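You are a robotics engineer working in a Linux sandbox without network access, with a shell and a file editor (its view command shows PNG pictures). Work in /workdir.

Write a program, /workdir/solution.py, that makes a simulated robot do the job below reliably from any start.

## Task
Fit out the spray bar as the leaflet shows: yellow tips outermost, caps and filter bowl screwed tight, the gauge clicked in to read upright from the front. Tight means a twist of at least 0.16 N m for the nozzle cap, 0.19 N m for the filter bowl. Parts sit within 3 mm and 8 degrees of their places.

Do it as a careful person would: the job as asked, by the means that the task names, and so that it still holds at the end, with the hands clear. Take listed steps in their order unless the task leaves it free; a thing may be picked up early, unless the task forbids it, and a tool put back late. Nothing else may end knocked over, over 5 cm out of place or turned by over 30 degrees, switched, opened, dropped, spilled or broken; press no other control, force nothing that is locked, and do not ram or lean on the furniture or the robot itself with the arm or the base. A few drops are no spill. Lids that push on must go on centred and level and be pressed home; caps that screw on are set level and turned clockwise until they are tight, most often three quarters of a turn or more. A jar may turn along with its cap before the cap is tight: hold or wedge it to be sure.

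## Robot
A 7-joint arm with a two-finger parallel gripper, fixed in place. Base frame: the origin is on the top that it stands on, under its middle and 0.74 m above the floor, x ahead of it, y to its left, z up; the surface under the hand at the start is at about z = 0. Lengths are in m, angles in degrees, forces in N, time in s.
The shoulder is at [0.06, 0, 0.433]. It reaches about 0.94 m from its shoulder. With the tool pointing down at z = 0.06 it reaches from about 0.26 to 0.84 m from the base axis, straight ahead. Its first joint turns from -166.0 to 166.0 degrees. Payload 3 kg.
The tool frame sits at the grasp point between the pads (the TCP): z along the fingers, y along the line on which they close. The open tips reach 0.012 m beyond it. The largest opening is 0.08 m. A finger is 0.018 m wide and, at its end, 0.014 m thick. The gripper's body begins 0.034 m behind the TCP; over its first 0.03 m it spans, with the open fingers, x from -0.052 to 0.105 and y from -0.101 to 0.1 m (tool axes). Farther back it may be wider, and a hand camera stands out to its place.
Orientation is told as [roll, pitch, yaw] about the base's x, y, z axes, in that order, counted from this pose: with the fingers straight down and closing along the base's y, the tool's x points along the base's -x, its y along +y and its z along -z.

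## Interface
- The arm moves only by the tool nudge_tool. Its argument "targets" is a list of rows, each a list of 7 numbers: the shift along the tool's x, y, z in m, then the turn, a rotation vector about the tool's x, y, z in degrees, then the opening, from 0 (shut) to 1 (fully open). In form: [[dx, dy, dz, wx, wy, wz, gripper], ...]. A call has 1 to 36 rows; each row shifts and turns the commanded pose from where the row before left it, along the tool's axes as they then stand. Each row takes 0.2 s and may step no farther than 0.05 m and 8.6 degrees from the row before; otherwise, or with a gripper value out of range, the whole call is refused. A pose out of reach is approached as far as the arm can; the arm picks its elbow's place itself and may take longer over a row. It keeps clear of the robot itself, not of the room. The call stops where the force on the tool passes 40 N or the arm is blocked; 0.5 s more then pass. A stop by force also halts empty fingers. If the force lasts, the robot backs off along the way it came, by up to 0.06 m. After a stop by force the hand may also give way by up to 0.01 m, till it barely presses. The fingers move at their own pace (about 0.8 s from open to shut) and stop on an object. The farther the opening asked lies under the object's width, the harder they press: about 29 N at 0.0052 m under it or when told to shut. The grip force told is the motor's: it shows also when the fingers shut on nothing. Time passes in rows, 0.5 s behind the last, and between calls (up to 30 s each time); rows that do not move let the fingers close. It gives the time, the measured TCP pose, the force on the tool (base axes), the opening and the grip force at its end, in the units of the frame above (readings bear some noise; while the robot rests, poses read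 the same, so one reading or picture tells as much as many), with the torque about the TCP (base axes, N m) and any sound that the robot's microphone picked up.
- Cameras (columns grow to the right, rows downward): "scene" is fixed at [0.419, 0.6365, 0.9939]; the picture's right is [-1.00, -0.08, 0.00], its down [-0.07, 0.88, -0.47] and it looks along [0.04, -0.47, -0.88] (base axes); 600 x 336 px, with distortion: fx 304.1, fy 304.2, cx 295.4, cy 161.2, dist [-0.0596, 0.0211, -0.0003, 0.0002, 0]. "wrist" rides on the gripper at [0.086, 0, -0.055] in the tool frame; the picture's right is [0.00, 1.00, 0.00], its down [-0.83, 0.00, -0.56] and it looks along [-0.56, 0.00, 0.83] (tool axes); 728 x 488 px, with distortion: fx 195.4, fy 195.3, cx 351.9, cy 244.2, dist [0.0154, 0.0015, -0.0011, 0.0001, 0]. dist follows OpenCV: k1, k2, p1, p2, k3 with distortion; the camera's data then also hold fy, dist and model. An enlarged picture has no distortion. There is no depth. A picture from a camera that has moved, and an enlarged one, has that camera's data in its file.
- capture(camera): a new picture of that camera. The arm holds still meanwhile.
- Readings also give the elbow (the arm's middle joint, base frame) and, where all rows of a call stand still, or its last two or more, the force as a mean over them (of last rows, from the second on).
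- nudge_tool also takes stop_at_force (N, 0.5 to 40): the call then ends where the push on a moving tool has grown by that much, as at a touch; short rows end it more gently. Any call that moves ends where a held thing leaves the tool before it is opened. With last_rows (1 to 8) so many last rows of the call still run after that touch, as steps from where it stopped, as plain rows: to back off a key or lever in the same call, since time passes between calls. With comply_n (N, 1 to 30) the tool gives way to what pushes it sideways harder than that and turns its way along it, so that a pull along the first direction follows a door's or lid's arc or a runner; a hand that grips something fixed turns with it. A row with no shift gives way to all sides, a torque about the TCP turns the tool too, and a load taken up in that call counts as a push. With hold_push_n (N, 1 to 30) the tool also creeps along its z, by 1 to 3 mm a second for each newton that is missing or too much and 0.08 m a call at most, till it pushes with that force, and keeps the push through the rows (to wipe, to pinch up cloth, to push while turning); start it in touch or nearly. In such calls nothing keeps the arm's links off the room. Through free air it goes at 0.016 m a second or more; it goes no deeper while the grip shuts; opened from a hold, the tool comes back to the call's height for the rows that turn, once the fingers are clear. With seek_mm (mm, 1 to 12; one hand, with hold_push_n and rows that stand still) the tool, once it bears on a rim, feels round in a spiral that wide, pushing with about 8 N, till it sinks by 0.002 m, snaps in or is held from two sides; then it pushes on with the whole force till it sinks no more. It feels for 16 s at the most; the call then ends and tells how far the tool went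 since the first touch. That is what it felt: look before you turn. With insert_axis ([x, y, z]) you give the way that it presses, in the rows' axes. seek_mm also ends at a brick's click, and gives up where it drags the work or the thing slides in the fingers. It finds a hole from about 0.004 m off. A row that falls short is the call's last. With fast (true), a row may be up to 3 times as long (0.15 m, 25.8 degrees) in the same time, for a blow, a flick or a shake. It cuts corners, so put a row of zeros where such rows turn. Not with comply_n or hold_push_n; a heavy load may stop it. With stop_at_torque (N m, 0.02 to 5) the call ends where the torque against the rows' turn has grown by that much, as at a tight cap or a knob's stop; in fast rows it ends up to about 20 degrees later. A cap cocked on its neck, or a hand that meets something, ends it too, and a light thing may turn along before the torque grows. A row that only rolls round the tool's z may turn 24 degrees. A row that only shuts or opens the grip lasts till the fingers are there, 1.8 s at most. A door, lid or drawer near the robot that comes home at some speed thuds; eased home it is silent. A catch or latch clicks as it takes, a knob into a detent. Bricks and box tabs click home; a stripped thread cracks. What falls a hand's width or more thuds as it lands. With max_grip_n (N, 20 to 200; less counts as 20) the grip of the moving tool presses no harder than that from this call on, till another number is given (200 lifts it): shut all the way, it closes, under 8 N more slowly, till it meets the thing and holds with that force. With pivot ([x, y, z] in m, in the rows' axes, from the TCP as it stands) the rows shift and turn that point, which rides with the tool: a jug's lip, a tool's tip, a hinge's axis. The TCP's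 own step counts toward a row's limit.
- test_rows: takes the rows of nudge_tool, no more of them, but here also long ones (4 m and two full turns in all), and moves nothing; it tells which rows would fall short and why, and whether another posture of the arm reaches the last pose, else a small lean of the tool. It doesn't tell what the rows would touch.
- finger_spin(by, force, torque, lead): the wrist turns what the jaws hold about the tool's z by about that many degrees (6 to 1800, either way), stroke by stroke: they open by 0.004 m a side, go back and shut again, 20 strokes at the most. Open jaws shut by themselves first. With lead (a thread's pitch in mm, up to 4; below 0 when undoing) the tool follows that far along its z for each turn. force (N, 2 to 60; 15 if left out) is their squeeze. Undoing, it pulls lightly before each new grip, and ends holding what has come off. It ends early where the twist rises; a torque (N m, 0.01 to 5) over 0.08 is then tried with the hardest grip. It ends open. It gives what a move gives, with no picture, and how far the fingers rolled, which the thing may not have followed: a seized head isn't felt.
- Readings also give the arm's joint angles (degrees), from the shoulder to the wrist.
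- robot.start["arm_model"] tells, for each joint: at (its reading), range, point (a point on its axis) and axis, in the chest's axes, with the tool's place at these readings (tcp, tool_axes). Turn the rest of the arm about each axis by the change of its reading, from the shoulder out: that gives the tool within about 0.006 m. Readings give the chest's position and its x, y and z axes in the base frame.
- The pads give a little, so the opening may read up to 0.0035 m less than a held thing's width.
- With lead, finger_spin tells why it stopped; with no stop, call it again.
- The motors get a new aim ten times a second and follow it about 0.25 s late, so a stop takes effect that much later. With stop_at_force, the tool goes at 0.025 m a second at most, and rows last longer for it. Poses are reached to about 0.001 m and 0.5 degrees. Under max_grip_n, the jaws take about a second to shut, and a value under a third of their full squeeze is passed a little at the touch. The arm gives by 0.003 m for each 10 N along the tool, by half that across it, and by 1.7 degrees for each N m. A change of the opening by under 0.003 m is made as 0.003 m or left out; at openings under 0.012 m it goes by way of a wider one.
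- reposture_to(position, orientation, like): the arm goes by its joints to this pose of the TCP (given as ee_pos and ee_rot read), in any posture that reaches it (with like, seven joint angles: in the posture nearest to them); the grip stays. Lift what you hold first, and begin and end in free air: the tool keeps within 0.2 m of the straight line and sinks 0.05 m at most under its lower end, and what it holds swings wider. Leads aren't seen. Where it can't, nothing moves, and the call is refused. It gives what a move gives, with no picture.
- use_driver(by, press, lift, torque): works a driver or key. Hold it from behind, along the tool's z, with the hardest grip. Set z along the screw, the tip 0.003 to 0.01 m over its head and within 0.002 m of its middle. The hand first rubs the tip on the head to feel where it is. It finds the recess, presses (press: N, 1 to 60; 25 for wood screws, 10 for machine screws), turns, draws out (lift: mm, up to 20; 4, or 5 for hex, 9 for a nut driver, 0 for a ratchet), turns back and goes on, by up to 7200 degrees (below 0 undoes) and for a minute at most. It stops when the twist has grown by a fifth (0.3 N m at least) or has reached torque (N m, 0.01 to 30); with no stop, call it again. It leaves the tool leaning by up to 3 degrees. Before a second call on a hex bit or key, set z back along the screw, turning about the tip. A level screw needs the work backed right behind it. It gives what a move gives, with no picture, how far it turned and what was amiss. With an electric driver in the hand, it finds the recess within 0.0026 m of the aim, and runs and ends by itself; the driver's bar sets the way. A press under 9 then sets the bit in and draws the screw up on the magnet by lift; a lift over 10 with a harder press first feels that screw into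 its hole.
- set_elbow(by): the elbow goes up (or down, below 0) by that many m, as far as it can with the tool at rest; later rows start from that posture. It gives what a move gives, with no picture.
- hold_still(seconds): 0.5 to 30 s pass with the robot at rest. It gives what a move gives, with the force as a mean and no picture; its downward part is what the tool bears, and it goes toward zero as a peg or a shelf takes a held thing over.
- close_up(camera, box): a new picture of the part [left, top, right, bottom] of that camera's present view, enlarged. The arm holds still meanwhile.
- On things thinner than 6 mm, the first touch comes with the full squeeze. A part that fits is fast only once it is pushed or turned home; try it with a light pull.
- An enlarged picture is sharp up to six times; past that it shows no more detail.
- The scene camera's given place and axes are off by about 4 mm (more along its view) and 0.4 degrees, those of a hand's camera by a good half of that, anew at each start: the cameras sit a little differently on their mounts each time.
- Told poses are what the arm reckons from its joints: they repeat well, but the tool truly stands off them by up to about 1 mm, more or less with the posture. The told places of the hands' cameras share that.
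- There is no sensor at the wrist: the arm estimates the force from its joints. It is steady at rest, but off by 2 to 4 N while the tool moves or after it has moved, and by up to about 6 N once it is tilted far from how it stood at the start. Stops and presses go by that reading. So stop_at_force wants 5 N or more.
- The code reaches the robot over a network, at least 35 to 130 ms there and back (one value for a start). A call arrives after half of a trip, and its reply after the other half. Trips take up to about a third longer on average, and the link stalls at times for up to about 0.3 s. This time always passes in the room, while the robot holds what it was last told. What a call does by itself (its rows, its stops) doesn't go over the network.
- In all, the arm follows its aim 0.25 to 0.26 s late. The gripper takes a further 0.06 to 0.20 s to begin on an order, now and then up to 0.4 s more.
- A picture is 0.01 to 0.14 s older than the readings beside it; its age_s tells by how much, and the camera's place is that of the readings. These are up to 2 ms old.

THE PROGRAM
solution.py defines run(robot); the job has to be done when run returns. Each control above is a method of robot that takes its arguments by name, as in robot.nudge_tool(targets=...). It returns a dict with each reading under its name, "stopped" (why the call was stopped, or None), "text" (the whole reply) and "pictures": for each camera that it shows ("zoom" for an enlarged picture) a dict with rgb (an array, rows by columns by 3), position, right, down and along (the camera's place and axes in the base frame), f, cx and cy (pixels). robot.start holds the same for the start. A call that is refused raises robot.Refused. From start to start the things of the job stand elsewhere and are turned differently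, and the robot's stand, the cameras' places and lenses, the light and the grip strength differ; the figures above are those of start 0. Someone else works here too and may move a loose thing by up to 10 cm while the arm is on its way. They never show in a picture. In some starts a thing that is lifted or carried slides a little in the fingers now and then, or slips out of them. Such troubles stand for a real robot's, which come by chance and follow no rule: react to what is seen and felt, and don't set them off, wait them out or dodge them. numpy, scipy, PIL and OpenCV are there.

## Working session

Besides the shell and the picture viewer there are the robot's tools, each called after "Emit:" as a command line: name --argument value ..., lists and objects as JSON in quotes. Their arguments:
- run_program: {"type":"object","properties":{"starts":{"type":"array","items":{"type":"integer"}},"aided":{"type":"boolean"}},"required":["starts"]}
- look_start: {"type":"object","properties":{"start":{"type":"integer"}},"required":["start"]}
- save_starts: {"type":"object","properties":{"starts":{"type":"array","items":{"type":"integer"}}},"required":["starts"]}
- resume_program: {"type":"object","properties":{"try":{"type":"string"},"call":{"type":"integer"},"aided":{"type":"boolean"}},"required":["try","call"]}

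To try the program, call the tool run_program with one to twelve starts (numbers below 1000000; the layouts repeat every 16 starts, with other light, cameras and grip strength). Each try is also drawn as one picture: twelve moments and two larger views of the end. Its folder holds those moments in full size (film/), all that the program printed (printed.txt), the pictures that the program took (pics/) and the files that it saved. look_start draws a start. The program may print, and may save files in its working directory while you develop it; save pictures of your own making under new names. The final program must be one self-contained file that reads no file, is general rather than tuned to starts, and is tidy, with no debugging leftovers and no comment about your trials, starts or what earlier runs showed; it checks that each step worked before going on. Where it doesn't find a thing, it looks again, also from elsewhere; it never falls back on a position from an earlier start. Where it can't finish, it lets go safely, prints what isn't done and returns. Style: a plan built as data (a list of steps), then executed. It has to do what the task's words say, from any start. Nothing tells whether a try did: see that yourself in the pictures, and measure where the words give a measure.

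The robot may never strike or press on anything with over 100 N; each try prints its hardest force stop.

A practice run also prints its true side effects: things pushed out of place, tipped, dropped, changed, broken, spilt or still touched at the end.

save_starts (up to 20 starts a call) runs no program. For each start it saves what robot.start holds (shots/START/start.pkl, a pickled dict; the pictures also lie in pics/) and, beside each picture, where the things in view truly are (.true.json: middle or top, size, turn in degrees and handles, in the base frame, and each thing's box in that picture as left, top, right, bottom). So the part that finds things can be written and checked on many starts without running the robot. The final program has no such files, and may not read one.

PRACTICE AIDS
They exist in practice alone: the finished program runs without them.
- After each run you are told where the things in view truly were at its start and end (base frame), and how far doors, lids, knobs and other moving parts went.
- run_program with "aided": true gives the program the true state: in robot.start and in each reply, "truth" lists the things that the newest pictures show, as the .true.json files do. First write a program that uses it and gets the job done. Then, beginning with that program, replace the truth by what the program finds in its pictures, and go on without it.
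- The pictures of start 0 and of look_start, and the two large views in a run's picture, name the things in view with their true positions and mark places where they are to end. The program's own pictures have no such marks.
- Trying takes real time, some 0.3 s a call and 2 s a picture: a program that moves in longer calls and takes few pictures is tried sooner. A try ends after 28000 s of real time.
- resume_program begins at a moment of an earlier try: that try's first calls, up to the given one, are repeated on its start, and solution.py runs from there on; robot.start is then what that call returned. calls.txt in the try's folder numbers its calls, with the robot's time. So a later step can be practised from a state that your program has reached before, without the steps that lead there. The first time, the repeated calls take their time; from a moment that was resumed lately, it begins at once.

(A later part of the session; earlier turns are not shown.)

```bash
cd /workdir && cat src/f_work.py
```

```text
# ---------------------------------------------------------------- the work

PLAN = [
    (STRAINER, 'port 1'), (SEAL, 'port 1'), (YELLOW_TIP, 'port 1'), (CAP, 'port 1'),
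    (STRAINER, 'port 2'), (STRAINER, 'port 3'), (STRAINER, 'port 4'),
    (SEAL, 'port 2'), (SEAL, 'port 3'), (SEAL, 'port 4'),
    (BLUE_TIP, 'port 2'), (BLUE_TIP, 'port 3'), (YELLOW_TIP, 'port 4'),
    (CAP, 'port 2'), (CAP, 'port 3'), (CAP, 'port 4'),
    (ELEMENT, 'neck'), (BOWL, 'neck'), (GAUGE, 'coupler'),
]
ARM_GIVE = 0.0003     # m for each N along the tool
FINGER_TIPS = 0.012   # m beyond the TCP
THREAD_LEAD = 3       # mm for each turn
NEEDLE_AT_REST = 220  # its bearing in the bar's frame when the dial reads upright from the front


@dataclass
class Load:
    """The part in the hand, with its pose in the tool frame."""
    kind: Kind
    held: Pose
    askew: bool = False
    needle: np.ndarray = None
    tries: int = 0

    @property
    def points(self):
        return Thing(self.kind, self.held).solid.skin(0.01)


class Fitter:
    def __init__(self, robot):
        self.arm = Arm(robot)
        self.bench = self.planner = self.load = None
        self.failed = []

    # ---- moving and looking

    def travel(self, goal, posture):
        route = self.planner.route(posture, self.load.points if self.load else None)
        for frame, via in zip([*self.arm.model.frames(route)[:-1], goal], route):
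            self.arm.swing(frame, via)
            self.check_grip()

    @contextmanager
    def visit(self, way):
        """Goes to the top of a way, and back there afterwards from wherever on it the hand is."""
        self.travel(way.goal.shifted(way.hover), way.posture)
        try:
            yield
        finally:
            self.withdraw(way)

    def withdraw(self, way):
        """Goes back up a way. A part that holds fast is let go."""
        arm = self.arm
        rise = way.goal.origin[2] + way.lift[2] - arm.aim.origin[2]
        if rise > 0:
            lifted = arm.aim.shifted(UP * rise)
            if self.load and arm.move(lifted, 0.005, stop_at_force=18):
                self.let_go()
            arm.reach(lifted, 0.008)
        share = (way.goal.origin[2] + way.hover[2] - arm.aim.origin[2]) / (way.hover[2] - way.lift[2])
        if share > 0.05:
            arm.reach(arm.aim.shifted((way.hover - way.lift) * share), 0.02)

    def lookout(self, azimuth, reach, height):
        """A frame of the tool that looks down on the bench, with its posture (None if out of reach)."""
        model = self.arm.model
        frame = Frame(model.shoulder * (1, 1, 0) + level(azimuth) * reach + UP * height, tool_axes(azimuth, -15))
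        origins, axes = frame.origin[None], frame.axes[None]
        postures, reached = model.inverse(origins, axes, model.seeds(origins, axes)[:, 0])
        return frame, postures[0] if reached[0] else None

    def survey(self):
        """Calibrates the camera on the fingers, finds the fixed things, then the sockets and the parts."""
        arm = self.arm
        arm.set_opening(0.08)
        views, fingers = [], []
        for azimuths in ((-60, 0, 60), (30, -30, -90, 90)):
            for azimuth in azimuths:
                arm.swing(*self.lookout(azimuth, 0.36, 0.36))
                fingers.append(arm.picture(arm.tool.origin, 0.085))
                views.append(arm.look())
            try:
                arm.calibrate(fingers, views)
                self.bench = Bench(views)
                break
            except Trouble as trouble:
                last = trouble
        else:
            raise last
        self.planner = Planner(arm, self.bench)
        sightings = []
        for along in sorted((-0.15, 0.17, 0.5), key=lambda u: -bearing(self.bench.bar.outer([u, 0, 0]))):
            self.look_at(self.bench.bar.outer([along, 0, 0]))
            sightings += self.sight_sockets()
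        self.bench.align_bar(sightings)

    def sight_sockets(self):
        """The places of the nearby sockets."""
        whole, sightings = View(self.arm.lens, self.arm.tool @ self.arm.mount, self.arm.blockers(self.arm.tool)), []
        for name, (_, _, _, (shape, height)) in SOCKETS.items():
            pose = self.bench.socket(name, height)
            if whole.shows(pose.foot[None], 0.008)[0] and angle_between(whole.camera.origin - pose.foot, UP) < 36:
                view = self.arm.look(pose.foot, 0.05)
                pose, quality = shape.fit(shape.search(pose, view, 0.012)[0], view, (0.003, 0.003, 0.001))
                if quality > 0.7:
                    sightings.append((name, pose.foot))
        return sightings

    def look_at(self, point, height=0.3):
        """Goes to where the camera overlooks a point and notes the parts that it sees."""
        offset = (point - self.arm.model.shoulder) * (1, 1, 0)
        body, fingers = hand_points(0.08, 0.03)
        for back in (0., 0.08, 0.16, 0.24):
            frame, posture = self.lookout(bearing(offset), np.clip(np.linalg.norm(offset) - back, 0.36, 0.66 - back), height)
            if posture is not None and clearance(frame.outer(np.vstack([body, fingers])), self.bench.obstacles()).min() > 0.025:
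                self.travel(frame, posture)
                self.arm.set_opening(0.08)
                self.bench.notice(self.arm.look(), self.arm.look)
                return

    def search(self, kind):
        """Looks all over the bench, from near to far, until a part of that kind turns up."""
        top = self.bench.top
        points = top.frame.outer(patch(*(np.linspace(0.13 - half, half - 0.13, int(half / 0.11)) for half in top.high[:2])))
        for point in sorted(points, key=lambda point: np.linalg.norm(point - self.arm.tool.origin)):
            if any(thing.kind is kind for thing in self.bench.loose):
                return
            self.look_at(point, 0.24)
        if not any(thing.kind is kind for thing in self.bench.loose):
            raise Trouble(f'no {kind.name} was found')

    def look_closely(self, shape, pose, span):
        """An enlarged view of something that should lie within a span of that pose."""
        middle, size = pose.at(shape.height / 2), max(shape.height, 2 * shape.radius)
        view = self.arm.look(middle, size + 0.02 + 2 * span)
        view.blockers += self.bench.screens(view.camera.origin, middle, 0.7 * size + span, pose)
        return view

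    def measure(self, shape, pose, span, *doubts):
        return shape.locate(pose, self.look_closely(shape, pose, span), span, *doubts)

    def cost_of(self, way):
        """A way's cost, raised for each time that the like of it has failed."""
        return way.cost + 3 * sum(np.linalg.norm(frame.origin - way.goal.origin) < 0.015
                                  and angle_between(frame.axes[:, 0], way.goal.axes[:, 0]) < 25 for frame in self.failed)

    # ---- the part in the hand

    def is_holding(self):
        kind = self.load.kind
        return not self.arm.lost_hold and self.arm.gap > kind.width - (0.0011 if kind.squeeze else 0.004)

    def check_grip(self):
        if self.load and not self.is_holding():
            raise Trouble(f'the {self.load.kind.name} slipped out of the fingers')

    def measure_load(self):
        """Finds out how the part sits in the fingers now."""
        if not self.load:
            raise Trouble('the part did not come with the hand')
        load, shape = self.load, self.load.kind.shape
        if load.askew:
            return self.check_grip()
        view = self.arm.look(load.held.outer(self.arm.tool).at(shape.height / 2), max(shape.height, 2 * shape.radius) + 0.035)
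        self.check_grip()
        axes, expected = view.tool.axes, load.held.outer(view.tool)
        pose, quality = shape.fit(expected, view, (0.0002, 0.0002, 0.0002), (0.3, 0.5, 0.3), axes)
        if shape.likeness(pose, view) < 0.6 or np.linalg.norm(pose.foot - expected.foot) > load.kind.play:
            pivot = view.tool.outer(PAD_MIDDLE)
            turned = [Pose(pivot + rotation @ (expected.foot - pivot), rotation @ expected.axis)
                      for rotation in turn(np.arange(-40, 41, 5)[:, None] * axes[:, 1])]
            start, _ = max((shape.search(pose, view, 0.01, axes.T[[0, 2]]) for pose in turned), key=lambda found: found[1])
            pose, _ = max((pose, quality + 0.05), shape.fit(start, view, (0.002, 0.0003, 0.002), (0.4, 6, 0.4), axes, expected),
                          key=lambda found: found[1])
            if shape.likeness(pose, view) < 0.4:
                raise Trouble(f'the {load.kind.name} was not seen in the fingers')
            load.held = between_pads(pose.inner(view.tool))
        if load.kind is GAUGE and (load.needle is None or shape.legibility(pose, view) > 0.6):
            load.needle = shape.needle(pose, view) @ axes

    # ---- taking a part

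    def choose(self, kind, socket):
        """The best part of a kind and the way to take it."""
        seat = self.bench.socket(socket, kind.seat)
        turns = lattice(HEADINGS, [0] if kind.torque else LEANS)
        onward = np.full(len(turns), np.inf)
        for way in self.planner.placings(kind, socket, [grasp_frame(kind, seat, tool_axes(*angles)) for angles in turns]):
            onward[way.index] = way.cost
        things = sorted((thing for thing in self.bench.loose if thing.kind is kind),
                        key=lambda thing: np.linalg.norm(thing.pose.foot - seat.foot))
        best = np.inf, None, None
        for thing in things:
            for way in self.planner.grasps(thing):
                lean = upright_lean(thing.pose.inner(way.goal))
                fitting = np.abs(turns[:, 1] - lean) < (2 if kind.torque else 5.5)
                if kind is GAUGE:
                    fitting &= np.abs((turns[:, 0] - way.heading + 180) % 360 - 180) < 6
                direct = onward[fitting].min(initial=np.inf) + (lean / 30) ** 2
                by_bench = 5 + (max(lean - 22 - kind.slack, -50 - kind.slack - lean, 0) / 6) + (lean / 60) ** 2
                best = min(best, (self.cost_of(way) + min(direct, by_bench), thing, way), key=lambda option: option[0])
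            if best[0] < 1.5:
                break
        if best[1]:
            return best[1:]
        for thing in things:
            ways = self.planner.pinches(thing)
            if ways:
                return thing, min(ways, key=self.cost_of)
        self.look_at(things[0].pose.foot, 0.2)
        raise Trouble(f'the hand has no way to the {kind.name}')

    def take(self, thing, way):
        arm, kind = self.arm, thing.kind
        arm.set_opening(opening_for(kind, way.askew))
        self.failed.append(way.goal)
        with self.visit(way):
            self.bench.notice(arm.look(), arm.look, thing)
            goal = self.aim_at(thing, way.goal, way.askew, 0.008)
            if self.planner.clearances(*(np.array([value]) for value in (goal.origin, goal.axes, way.lift, way.hover)),
                                       arm.opening, self.bench.obstacles(thing.pose))[0] < 0.0003:
                self.failed.pop()
                raise Trouble(f'the way to the {kind.name} is not free')
            arm.reach(goal.shifted(way.hover))
            if arm.move(goal.shifted(way.lift), 0.01, stop_at_force=10) or arm.move(goal, 0.004, stop_at_force=10):
                raise Trouble(f'the hand met something on its way to the {kind.name}')
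            goal = self.aim_at(thing, goal, way.askew, 0.003)
            if np.linalg.norm(goal.origin - arm.tool.origin) > 0.0012 and not way.askew:
                arm.move(goal, 0.004, stop_at_force=10)
            self.close_on(thing, way.askew)
        self.failed.pop()
        self.measure_load()

    def aim_at(self, thing, goal, askew, span):
        """Looks at a part again, unless it is hidden from here, and corrects the frame to grip it in."""
        kind, shape, before = thing.kind, thing.shape, thing.pose
        view = self.look_closely(shape, before, span)
        if view.shows(thing.solid.skin(0.005)).mean() < 0.4:
            return goal
        thing.pose, likeness = shape.locate(before, view, span, (0, 0, 0) if abs(before.axis[2]) > 0.999 else (2, 2, 4))
        if likeness < 0.5:
            self.bench.loose.remove(thing)
            raise Trouble(f'the {kind.name} is no longer where it was')
        if askew:
            return goal.shifted((thing.pose.at(kind.grip) - before.at(kind.grip)) * (1, 1, 0))
        swivel = (bearing(thing.pose.axis) - bearing(goal.axes[:, 1])) % 180 - 90 if before.is_lying else 0
        return grasp_frame(kind, thing.pose, turn(UP * swivel) @ goal.axes)

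    def close_on(self, thing, askew):
        arm, kind = self.arm, thing.kind
        held = thing.pose.inner(arm.tool)
        arm.set_opening(kind.squeeze)
        arm.lost_hold = False
        self.bench.loose.remove(thing)
        self.load = Load(kind, held if askew else between_pads(held), askew)
        if not self.is_holding() or (arm.gap > 2 * kind.shape.radius + 0.002 and not askew):
            self.let_go()
            raise Trouble(f'the fingers missed the {kind.name}')

    # ---- putting it down on the bench

    def set_down(self):
        """Stands the part on a free spot, or lays it there if the hand cannot lean that far.
        A part that is held askew goes down as it came up."""
        arm, load, kind = self.arm, self.load, self.load.kind
        lean = upright_lean(load.held)
        leans = [lean - np.sign(lean) * tilt for tilt in (0, kind.slack / 2, kind.slack, 90, 80, 100, 110)]
        for axes in [arm.tool.axes] if load.askew else [tool_axes(0, lean) for lean in leans if -62 < lean < 40]:
            for spot in self.planner.free_spots(kind, arm.tool.origin):
                goals = [self.resting_frame(turn(UP * heading) @ axes, spot) for heading in HEADINGS]
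                ways = self.planner.ways(goals, 0.006, 0.072, opening_for(kind, load.askew), self.bench.obstacles(), load.points)
                if ways and ways[0].cost < 4:
                    return self.lower(ways[0], spot)
        raise Trouble(f'there is no room to put the {kind.name} down')

    def resting_frame(self, axes, spot):
        """The tool's frame with which the part in it just touches the bench at a spot."""
        shape, pose = self.load.kind.shape, self.load.held.outer(Frame(np.zeros(3), axes))
        lowest_pad = (axes @ PAD_MIDDLE)[2] - pad_reach(axes[2])
        return Frame(spot - np.r_[pose.at(shape.height / 2)[:2], min(shape.lowest_point(pose), lowest_pad - 0.001)], axes)

    def lower(self, way, spot):
        arm = self.arm
        with self.visit(way):
            self.measure_load()
            goal = self.resting_frame(way.goal.axes, spot)
            if not arm.move(goal.shifted(way.lift), 0.01, stop_at_force=10):
                arm.move(goal.shifted(UP * -0.001), 0.002, stop_at_force=6)
            self.let_go()
        self.bench.notice(arm.look(), arm.look)

    def let_go(self):
        self.arm.set_opening(opening_for(self.load.kind, self.load.askew))
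        self.load = None

    # ---- putting it on the bar

    def way_to_socket(self, socket):
        """The way to the socket for the part as it is held, or None."""
        load, kind = self.load, self.load.kind
        if load.askew or load.tries > 2 or (kind.torque and abs(upright_lean(load.held)) > 3):
            return None
        seat = self.bench.socket(socket, kind.seat)
        goals = [self.seating_frame(heading, seat) for heading in (HEADINGS[:1] if kind is GAUGE else HEADINGS)]
        ways = self.planner.placings(kind, socket, goals, load.points, self.peek(goals[0], socket)) \
            or self.planner.placings(kind, socket, goals, load.points)
        return min(ways, key=self.cost_of, default=None)

    def peek(self, goal, socket):
        """How far the part has to hover beyond its socket for the camera to see what it goes onto."""
        kind, (shape, height) = self.load.kind, self.load.kind.guide
        shown = shape.z[1:][shape.coloured]
        guide = Cylinder(self.bench.socket(socket, height + shown.min()), shape.radius, np.ptp(shown)).skin(1)
        for peek in np.arange(0, 0.05, 0.005):
            hover = goal.shifted(UP * (kind.entry - kind.seat + 0.016) + np.cross(goal.axes[:, 1], UP) * peek)
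            rays = np.linspace(self.arm.mount.origin, hover.inner(guide), 40).reshape(-1, 3)
            if Thing(kind, self.load.held).solid.distance(rays).min() > 0:
                break
        return peek

    def seating_frame(self, heading, seat):
        """The tool's frame with which the part in it has the pose of the seat."""
        load = self.load
        axes = upright_axes(load.held, heading)
        if load.kind is GAUGE:
            axes = turn(UP * (bearing(self.bench.bar.axes[:, 0]) + NEEDLE_AT_REST - bearing(axes @ load.needle))) @ axes
        return Frame(seat.foot - axes @ load.held.foot, axes)

    def find_seat(self, kind, socket):
        """Where the part's foot belongs, by a look at what it goes onto."""
        shape, height = kind.guide
        expected = self.bench.socket(socket, height)
        pose, likeness = self.measure(shape, expected, 0.003, (0, 0, 0), 0.0005)
        if likeness < 0.5 or np.linalg.norm(pose.foot - expected.foot) > 0.004:
            pose = expected
        return Pose(np.r_[pose.foot[:2], kind.seat], UP)

    def put(self, socket, way):
        arm, kind = self.arm, self.load.kind
        self.load.tries += 1
        self.failed.append(way.goal)
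        with self.visit(way):
            self.measure_load()
            seat = self.find_seat(kind, socket)
            goal = self.seating_frame(way.heading, seat)
            if angle_between(goal.axes[:, 2], way.goal.axes[:, 2]) > (3 if kind.torque else 6):
                raise Trouble(f'the {kind.name} has turned in the fingers')
            arm.reach(goal.shifted(way.lift), 0.008)
            self.check_grip()
            arm.heard = ''
            if not self.seat(goal):
                raise Trouble(f'the {kind.name} does not go into place')
            if kind.torque:
                self.screw(kind)
            self.let_go()
        if kind is GAUGE and 'snap' not in arm.heard:
            self.press_home(seat, way)
        self.check_seat(kind, socket, seat)

    def check_seat(self, kind, socket, seat):
        """Looks at a part that was put on. One that isn't in its place counts as loose again."""
        pose, likeness = self.measure(kind.fitted, seat, 0.003, (3, 3, 0))
        off = pose.foot - seat.foot
        if likeness < 0.5 or angle_between(pose.axis, UP) > 8 or np.hypot(*off[:2]) > 0.005 or abs(off[2]) > 0.0045:
            self.bench.loose += [Thing(kind, pose, socket)] * (likeness >= 0.5)
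            raise Trouble(f'the {kind.name} is not in its place')
        self.bench.fitted.append(Thing(kind, self.bench.socket(socket, kind.seat), socket))

    def press_home(self, seat, way):
        """Presses the gauge in with the fingertips on its rim."""
        arm = self.arm
        over = Frame(seat.at(GAUGE.shape.height + FINGER_TIPS), tool_axes(way.heading))
        arm.reach(over.shifted(UP * 0.02))
        arm.set_opening(0.034)
        arm.move(over.shifted(UP * -0.012), 0.003, stop_at_force=34)
        arm.reach(over.shifted(UP * 0.02))
        arm.set_opening(opening_for(GAUGE))

    def seat(self, goal):
        """Pushes the part down into its place, or onto its thread. Tells whether it got there."""
        arm, kind, held = self.arm, self.load.kind, self.load.held
        pads_below_foot = max(0., (held.foot - PAD_MIDDLE) @ held.axis + pad_reach(held.axis))
        deepest = goal.origin[2] - 0.001 - ARM_GIVE * kind.push
        arm.move(goal.shifted(UP * (0.012 if kind.torque else 0.003)), 0.003, stop_at_force=kind.push)
        for _ in range(4):
            before = arm.tool.origin[2]
            arm.move(Frame(np.r_[arm.aim.origin[:2], deepest], goal.axes), 0.0012, stop_at_force=kind.push)
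            if arm.tool.origin[2] - goal.origin[2] < pads_below_foot + (0.012 if kind.torque else 0.002):
                return True
            if before - arm.tool.origin[2] < 0.0005:
                break
        return False

    def screw(self, kind):
        """Turns a part until the twist is reached twice over, the second time without its turning on."""
        for _ in range(6):
            stopped = self.arm.call('finger_spin', by=1440, force=15, torque=kind.torque, lead=THREAD_LEAD)
            if stopped and 'twist' in stopped and self.arm.reply['fingers rolled'] < 10:
                return True
        return False

    # ---- one step of the plan

    def fit(self, kind, socket):
        trouble = Trouble(f'the {kind.name} could not be gripped the right way')
        self.failed = []
        for _ in range(16):
            try:
                if not self.load:
                    self.search(kind)
                    self.take(*self.choose(kind, socket))
                way = self.way_to_socket(socket)
                if way:
                    return self.put(socket, way)
                self.set_down()
            except Trouble as latest:
                trouble = latest
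                self.recover()
        raise trouble

    def recover(self):
        """Lets things come to rest and, with an empty hand, looks at what lies under it."""
        self.arm.call('hold_still', seconds=2.)
        if self.load and not self.is_holding():
            self.load = None
        if not self.load:
            self.look_at(self.arm.tool.origin, 0.22)

    def retire(self):
        """Puts down whatever the hand still holds and takes the hand up, clear of the bench."""
        with suppress(Trouble):
            if self.load and self.is_holding():
                self.set_down()
            self.load = None
            if self.planner:
                self.travel(*self.lookout(bearing(self.arm.tool.origin), 0.36, 0.36))


def run(robot):
    fitter, done = Fitter(robot), 0
    try:
        fitter.survey()
        for kind, socket in PLAN:
            fitter.fit(kind, socket)
            done += 1
    except Trouble as trouble:
        print(f'Stopped because {trouble}. Not done:', ', '.join(f'{kind.name} on {socket}' for kind, socket in PLAN[done:]))
    fitter.retire()
```

```bash
cd /workdir && cat src/b_vision.py
```

```text
# ---------------------------------------------------------------- pictures

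# Mixes of log red, green and blue that make a colour stand out against the bench.
CHANNELS = {
    'red': (1., -1., 0.),
    'yellow': (0.7, 0.3, -1.),
    'blue': (-0.7, -0.3, 1.),
    'green': (-0.8, 1., -0.2),
    'dark': (-1 / 3, -1 / 3, -1 / 3),
    'light': (1 / 3, 1 / 3, 1 / 3),
    'pale': (1.2, -1.8, 1.2),
}


class View:
    """A picture, the frame of its camera (right, down, along) and the boxes of the hand that are in its way."""

    def __init__(self, picture, camera, blockers=()):
        self.camera, self.blockers, self.channels = camera, list(blockers), {}
        self.focal = np.array([picture['f'], picture.get('fy', picture['f'])])
        self.centre = np.array([picture['cx'], picture['cy']])
        self.dist = np.array(picture.get('dist', np.zeros(5)), float)
        self.size = np.array(picture['rgb'].shape[1::-1])
        self.log = np.log(cv2.GaussianBlur(picture['rgb'].astype(np.float32), (0, 0), 0.7) + 8)

    def project(self, points):
        local = self.camera.inner(points)
        depth = np.maximum(local[..., 2], 1e-3)
        x, y = np.clip(local[..., 0] / depth, -5, 5), np.clip(local[..., 1] / depth, -5, 5)
        k1, k2, p1, p2, k3 = self.dist
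        r2 = x * x + y * y
        gain = 1 + r2 * (k1 + r2 * (k2 + r2 * k3))
        bent = [x * gain + 2 * p1 * x * y + p2 * (r2 + 2 * x * x), y * gain + 2 * p2 * x * y + p1 * (r2 + 2 * y * y)]
        return np.stack(bent, -1) * self.focal + self.centre

    def shows(self, points, margin=0.001):
        pixels = self.project(points)
        shown = ((pixels > 3) & (pixels < self.size - 4)).all(-1) & (self.camera.inner(points)[..., 2] > 0.01)
        for box in self.blockers:
            shown &= ~box.hides(self.camera.origin, points, margin)
        return shown

    def pixels_per_metre(self, point):
        return self.focal[0] / self.camera.inner(point)[2]

    def channel(self, name):
        if name not in self.channels:
            self.channels[name] = self.log @ np.float32(CHANNELS[name])
        return self.channels[name]

    def point_at(self, pixel, height):
        """The point of that height which a pixel shows."""
        lens = np.array([[self.focal[0], 0, self.centre[0]], [0, self.focal[1], self.centre[1]], [0, 0, 1]])
        way = self.camera.axes @ np.r_[cv2.undistortPoints(np.array([[pixel]], float), lens, self.dist).ravel(), 1]
        return self.camera.origin + way * (height - self.camera.origin[2]) / min(way[2], -0.05)

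    def cover(self, solids, above=-0.005):
        """The pixels that the solids cover, as far as they stand above a height."""
        mask = np.zeros(self.size[::-1], np.uint8)
        for solid in solids:
            points = solid.skin(0.02)
            points = points[(self.camera.inner(points)[:, 2] > 0.015) & (points[:, 2] > above)]
            if len(points) > 2:
                cv2.fillConvexPoly(mask, cv2.convexHull(np.round(self.project(points)).astype(np.int32)), 1)
        return mask > 0


def sample(image, pixels):
    return ndimage.map_coordinates(image, [pixels[..., 1], pixels[..., 0]], order=1, mode='nearest')


def find_edges(view, image, points, tangents, outward, reach):
    """For points of a contour: the steepest outward fall of the image nearby, as pixels, normals and strengths."""
    pixels = view.project(points)
    normals = unit(view.project(points + 1e-5 * tangents) - pixels)[:, ::-1] * (1, -1)
    normals *= np.sign(((view.project(points + 1e-5 * outward) - pixels) * normals).sum(1))[:, None]
    steps = np.arange(-reach - 1.5, reach + 1.6, 0.5)
    profile = sample(image, pixels[:, None] + steps[:, None] * normals[:, None])
    fall = profile[:, :-4] + profile[:, 1:-3] - profile[:, 3:-1] - profile[:, 4:]
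    steps = steps[2:-2]
    best = (fall * (1 - 0.3 * (steps / reach) ** 2))[:, 1:-1].argmax(1) + 1
    before, peak, after = (fall[np.arange(len(best)), best + k] for k in (-1, 0, 1))
    offset = steps[best] + 0.5 * np.clip(0.5 * (before - after) / np.minimum(before - 2 * peak + after, -1e-6), -1, 1)
    return pixels + offset[:, None] * normals, normals, peak / 2


def solve(residuals, count):
    """One Gauss-Newton step from zero."""
    now = residuals(np.zeros(count))
    slopes = np.stack([(residuals(step) - now) / 1e-3 for step in np.eye(count) * 1e-3], 1)
    return -np.linalg.lstsq(slopes, now, rcond=None)[0]


class Shape:
    """A solid of revolution. Its outline is a list of (radius, height, coloured) in mm, where coloured
    tells whether the stretch that ends there stands out in the channel. Where the flanks mirror
    their surroundings, the rims alone make the contour."""

    def __init__(self, channel, outline, contrast=0.12, flanks=True):
        table = np.array(outline, float)
        self.channel, self.contrast, self.flanks = channel, contrast, flanks
        self.r, self.z, self.coloured = table[:, 0] * MM, table[:, 1] * MM, table[1:, 2] > 0
        self.radius, self.height = self.r.max(), self.z.max()

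    def lowest_point(self, pose):
        return pose.foot[2] + (self.z * pose.axis[2] - self.r * np.hypot(*pose.axis[:2])).min()

    def looks_coloured(self, eye, points):
        """Whether the rays from the eye through the points first meet a coloured stretch (all in own axes)."""
        way = points - eye
        nearest, coloured = np.full(len(points), np.inf), np.zeros(len(points), bool)
        with np.errstate(all='ignore'):
            for r0, z0, r1, z1, flag in zip(self.r, self.z, self.r[1:], self.z[1:], self.coloured):
                if z0 == z1:
                    t = (z0 - eye[2]) / way[:, 2]
                    r = np.linalg.norm(eye[:2] + t[:, None] * way[:, :2], axis=1)
                    hits = [(t, (r - r0) * (r - r1) <= 0)]
                else:
                    slope = (r1 - r0) / (z1 - z0)
                    start, gain = r0 + slope * (eye[2] - z0), slope * way[:, 2]
                    a = (way[:, :2] ** 2).sum(1) - gain ** 2
                    b = way[:, :2] @ eye[:2] - start * gain
                    root = np.sqrt(b * b - a * (eye[:2] @ eye[:2] - start ** 2))
                    hits = [(t, (eye[2] + t * way[:, 2] - z0) * (eye[2] + t * way[:, 2] - z1) <= 0)
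                            for t in ((-b - root) / a, (-b + root) / a)]
                for t, valid in hits:
                    first = valid & (t > 0) & (t < nearest)
                    nearest[first], coloured[first] = t[first], flag
        return coloured

    def contour(self, pose, view):
        """The visible border of the coloured area: points, tangents and outward directions."""
        across = unit(np.cross(pose.axis, view.camera.origin - pose.foot + 1e-7))
        frame = Frame(pose.foot, np.stack([np.cross(across, pose.axis), across, pose.axis], 1))
        eye = frame.inner(view.camera.origin)
        pitch = (self.radius + self.height) / 50
        points, tangents = [], []
        for r, z in zip(self.r, self.z):
            angles = np.linspace(0, 2 * np.pi, int(2 * np.pi * r / pitch), endpoint=False)
            points.append(np.stack([r * np.cos(angles), r * np.sin(angles), z + 0 * angles], 1))
            tangents.append(np.stack([-np.sin(angles), np.cos(angles), 0 * angles], 1))
        for r0, z0, r1, z1 in zip(self.r, self.z, self.r[1:], self.z[1:]):
            cosine = 2 if z0 == z1 else (r0 + (r1 - r0) / (z1 - z0) * (eye[2] - z0)) / max(eye[0], 1e-9)
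            if self.flanks and abs(cosine) < 1:
                shares = np.arange(0.5, abs(z1 - z0) / pitch)[:, None] * pitch / abs(z1 - z0)
                for side in (-1, 1):
                    radial = np.array([cosine, side * np.sqrt(1 - cosine ** 2), 0])
                    a, b = radial * r0 + UP * z0, radial * r1 + UP * z1
                    points.append(a + (b - a) * shares)
                    tangents.append(unit(b - a) + 0 * shares)
        points, tangents = np.vstack(points), np.vstack(tangents)
        aside = unit(np.cross(tangents, points - eye))
        left, right = (self.looks_coloured(eye, points + side * 3e-5 * aside) for side in (-1, 1))
        keep = (left != right) & view.shows(frame.outer(points))
        outward = np.where(left[:, None], aside, -aside)
        return frame.outer(points[keep]), tangents[keep] @ frame.axes.T, outward[keep] @ frame.axes.T

    def search(self, pose, view, span, plane=np.eye(3)[:2]):
        """The best of a grid of shifts of the pose in a plane, and how well its contour lies on edges."""
        points, _, outward = (array[::2] for array in self.contour(pose, view))
        if len(points) < 8:
            return pose, 0.
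        image, score = view.channel(self.channel), 0.
        while span > 0.0003:
            pitch = span / 6
            shifts = lattice(*[np.arange(-6, 7) * pitch] * 2) @ plane
            aside = outward * max(0.8 * pitch, 1.2 / view.pixels_per_metre(pose.foot))
            inside, outside = (sample(image, view.project(points + shifts[:, None] + side * aside)) for side in (-1, 1))
            scores = np.clip((inside - outside) / (3 * self.contrast), -1, 1).mean(1)
            score, shift = scores.max(), shifts[scores.argmax()]
            pose, points, span = Pose(pose.foot + shift, pose.axis), points + shift, span / 4
        return pose, score

    def likeness(self, pose, view):
        """The share of the contour that has the colour inside it and not outside."""
        points, _, outward = self.contour(pose, view)
        if len(points) < 12:
            return 0.
        image, aside = view.channel(self.channel), outward * max(0.8 * MM, 1.5 / view.pixels_per_metre(pose.foot))
        inside, outside = (sample(image, view.project(points + side * aside)) for side in (-1, 1))
        return float(np.mean(inside - outside > 1.5 * self.contrast))

    def sight(self, pose, view, reach):
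        """Points of the contour, each with the pixel where its edge shows, the edge's normal and its strength."""
        points, tangents, outward = self.contour(pose, view)
        return points, *find_edges(view, view.channel(self.channel), points, tangents, outward, reach)

    def fit(self, pose, view, shift_doubt, turn_doubt=(0, 0, 0), axes=np.eye(3), expected=None):
        """Fits the contour to the edges of a view. The doubts (m and degrees, in the given axes) tell how far
        it may stray from the expected pose. Gives the pose and the share of the contour that lies on edges."""
        expected = expected or pose
        doubts = np.r_[shift_doubt, np.radians(turn_doubt), 0.4] + 1e-9
        swell, quality = 0., 0.
        for reach in (9, 6, 4, 3, 2.5, 2.5):
            points, edges, normals, strength = self.sight(pose, view, reach)
            if len(points) < 12:
                return pose, 0.
            hub, pixels = pose.at(self.height / 2), view.project(points)
            strayed = np.r_[(hub - expected.at(self.height / 2)) @ axes, np.cross(expected.axis, pose.axis) @ axes, swell]
            error = ((edges - pixels) * normals).sum(1) - swell
            moves = [axis + 0 * points for axis in axes.T] + [np.cross(axis, points - hub) for axis in axes.T]
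            slopes = np.stack([((view.project(points + 1e-6 * move) - pixels) * normals).sum(1) / 1e-6
                               for move in moves] + [np.ones(len(points))], 1)
            sharp = np.clip(strength / self.contrast - 0.5, 0, 1)
            weight = np.sqrt(sharp / (1 + (3 * error / reach) ** 2) * 50 / len(points))
            step = doubts * np.linalg.lstsq(np.vstack([np.eye(7), slopes * doubts * weight[:, None]]),
                                            np.r_[-strayed / doubts, error * weight], rcond=None)[0]
            axis = turn(np.degrees(axes @ step[3:6])) @ pose.axis
            pose = Pose(hub + axes @ step[:3] - axis * self.height / 2, axis)
            swell, quality = swell + step[6], float(np.mean((np.abs(error) < 1.8) & (strength > self.contrast)))
        return pose, quality

    def locate(self, pose, view, span, turn_doubt=(0, 0, 0), height_doubt=0.0015):
        """The pose within a span of the given one that fits a view, and the likeness there."""
        pose, _ = self.fit(self.search(pose, view, span)[0], view, (0.003, 0.003, height_doubt), turn_doubt)
        return pose, self.likeness(pose, view)


def disc(radius):
    return Shape('dark', [(0, 0, 0), (radius, 0, 1)])


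class Dial(Shape):
    """The gauge. Its case is a mirror, so it is known by its white face with the hub, the needle and the ticks."""
    FACE, HUB = Shape('light', [(0, 0, 0), (23.5, 0, 1)], 0.1), disc(2.25)
    TICK_ANGLES, TICK_RADII = -13. * np.arange(21), np.where(np.arange(21) % 5, 20., 19.35) * MM

    def on_face(self, pose, radii, angles):
        across = unit(np.cross(pose.axis, [0.48, 0.64, 0.6]))
        angles = np.radians(angles)[..., None]
        directions = across * np.cos(angles) + np.cross(pose.axis, across) * np.sin(angles)
        return pose.at(self.height) + np.asarray(radii)[..., None] * directions

    def ticks(self, pose, view):
        """The angle of the scale's zero, and where each tick shows and how clearly."""
        spokes = self.on_face(pose, np.linspace(0.006, 0.015, 12), np.arange(360.)[:, None])
        zero = ndimage.gaussian_filter1d(sample(view.channel('red'), view.project(spokes)).mean(1), 3, mode='wrap').argmax()
        radii, sides = np.arange(17, 23.1, 0.15)[:, None] * MM, np.linspace(-6, 6, 33)
        dark = sample(view.channel('dark'), view.project(self.on_face(pose, radii, zero + self.TICK_ANGLES[:, None, None] + sides)))
        dark -= np.median(dark, 2, keepdims=True)
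        strength = dark.max((1, 2))
        weight = np.maximum(dark - 0.4 * strength[:, None, None], 1e-9)
        radius, side = ((weight * value).sum((1, 2)) / weight.sum((1, 2)) for value in (radii, sides))
        points = self.on_face(pose, radius, zero + self.TICK_ANGLES + side)
        return zero + np.median(side), points, strength * ((weight > 1e-6).mean((1, 2)) < 0.2)

    def needle(self, pose, view):
        return self.on_face(pose, 1., self.ticks(pose, view)[0]) - pose.at(self.height)

    def sight(self, pose, view, reach):
        zero, found, strength = self.ticks(pose, view)
        points = self.on_face(pose, self.TICK_RADII, zero + self.TICK_ANGLES)
        shown = np.repeat(np.flatnonzero(view.shows(points)), 4)
        normals = np.resize([[1., 0.], [0., 1.], [-1., 0.], [0., -1.]], (len(shown), 2))
        return points[shown], view.project(found[shown]), normals, strength[shown]

    def legibility(self, pose, view):
        """The share of the ticks that show where they should."""
        points, pixels, _, strength = self.sight(pose, view, 0)
        near = np.linalg.norm(view.project(points) - pixels, axis=1) < 0.8 * MM * view.pixels_per_metre(pose.foot)
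        return float(np.mean(near & (strength > self.contrast))) if len(points) > 24 else 0.

    def likeness(self, pose, view):
        return max(self.legibility(pose, view), self.FACE.likeness(Pose(pose.at(self.height), pose.axis), view))

    def search(self, pose, view, span, plane=np.eye(3)[:2]):
        face, score = self.FACE.search(Pose(pose.at(self.height), pose.axis), view, span, plane)
        hub, _ = self.HUB.search(face, view, 0.004, plane)
        by_face, by_hub = (Pose(top.at(-self.height), pose.axis) for top in (face, hub))
        legibility = self.legibility(by_hub, view)
        return by_hub if legibility > 0.3 else by_face, (score + legibility) / 2

    def fit(self, pose, view, *doubts):
        fitted, quality = super().fit(pose, view, *doubts)
        return fitted if quality > 0.4 else pose, quality


def pad_edges():
    """Edges of the black pads of the open hand, in the tool frame: points, tangents and outward directions."""
    shares = np.linspace(0, 1, 14)[:, None]
    rows = []
    for side in (-1, 1):
        for a, b, outward in (((-9, 41, -5.35), (-9, 46, -5.35), (0, 0, -1)),
                              ((9, 42.5, 9.4), (9, 47.5, 9.4), (0, 0, 1)),
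                              ((9, 49.3, -4), (9, 49.3, 7), (0, 1, 0))):
            a, b, outward = (np.array(vector) * (1, side, 1) for vector in (a, b, outward))
            rows.append(np.stack([(a + (b - a) * shares) * MM, unit(b - a) + 0 * shares, outward + 0 * shares]))
    return np.concatenate(rows, 1)


def fit_mount(pictures, told):
    """The camera's true frame in the tool frame, from pictures of the open fingers, and the share of edges found."""
    points, tangents, outward = pad_edges()
    views = [View(picture, told) for picture in pictures]
    images = [view.channel('dark') for view in views]
    doubts = np.array([2 * MM] * 3 + [0.15] * 3)

    def place(change):
        for view in views:
            view.camera = Frame(told.origin + change[:3] * doubts[:3], turn(change[3:] * doubts[3:]) @ told.axes)

    def contrast(change):
        place(change)
        return sum(np.clip(sample(image, view.project(points - outward * 0.6 * MM))
                           - sample(image, view.project(points + outward * 0.6 * MM)), -0.5, 0.5).sum()
                   for view, image in zip(views, images))

    shifts = lattice(np.arange(-3.6, 3.7, 0.4), np.arange(-3.6, 3.7, 0.4), np.arange(-7, 7.1, 1)) @ told.axes.T
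    change = max((np.r_[shift, 0, 0, 0] for shift in shifts), key=contrast)
    for reach in (6, 4, 3, 2.5, 2.5):
        place(change)
        found = [find_edges(view, image, points, tangents, outward, reach) for view, image in zip(views, images)]

        def errors(step):
            place(change + step)
            return np.concatenate([((view.project(points) - edges) * normals).sum(1)
                                   for view, (edges, normals, _) in zip(views, found)])

        sharp = np.concatenate([strength for _, _, strength in found]) > 0.15
        weight = sharp * np.sqrt(1 / (1 + (4 * errors(0) / reach) ** 2) / len(views))
        change = change + solve(lambda step: np.r_[errors(step) * weight, change + step], 6)
    quality = np.mean(sharp & (np.abs(errors(0)) < 1))
    return views[0].camera, quality


def tint_of(view):
    """Red against green and green against blue, which shadows leave alone."""
    return view.log[..., :2] - view.log[..., 1:]


def bench_tint(views):
    """The tint of the bench's green top: the commonest one among the greenish pixels."""
    tints = np.vstack([tint_of(view)[::4, ::4].reshape(-1, 2) for view in views])
    greenness = tints[:, 1] - tints[:, 0]
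    return np.median(tints[greenness > np.percentile(greenness, 90) - 0.1], 0)


def sort_pixels(view, bench):
    """Masks of the colours that matter, given the bench's tint."""
    tint, light = tint_of(view) - np.float32(bench), view.channel('light')
    masks = {'bench': np.linalg.norm(tint, axis=-1) < 0.14}
    for name, direction, strength in (('red', -9, 0.65), ('yellow', 63, 0.45), ('green', 147, 0.33), ('blue', -125, 0.45),
                                      ('neutral', -45, 0.13)):
        along, across = tint @ level(direction)[:2], tint @ level(direction + 90)[:2]
        masks[name] = (along > strength) & (np.abs(across) < 0.5 * along + 0.05)
    small = [cv2.resize(np.float32(image), None, fx=0.125, fy=0.125, interpolation=cv2.INTER_AREA)
             for image in (masks['bench'] * light, masks['bench'])]
    lit, share = (cv2.GaussianBlur(image, (0, 0), 3) + 1e-3 * image.mean() + 1e-9 for image in small)
    light = light - cv2.resize(lit / share, light.shape[::-1])
    masks['black'] = (light < -0.45) & (np.linalg.norm(tint, axis=-1) < 0.45) & ((light < -0.9) | ~masks['bench'])
    masks['pale'] = masks['neutral'] & ~masks['red'] & (light > -0.1)
    masks['grey'] = masks['neutral'] & (light < 0)
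    masks['other'] = ~masks['bench']
    return masks
```

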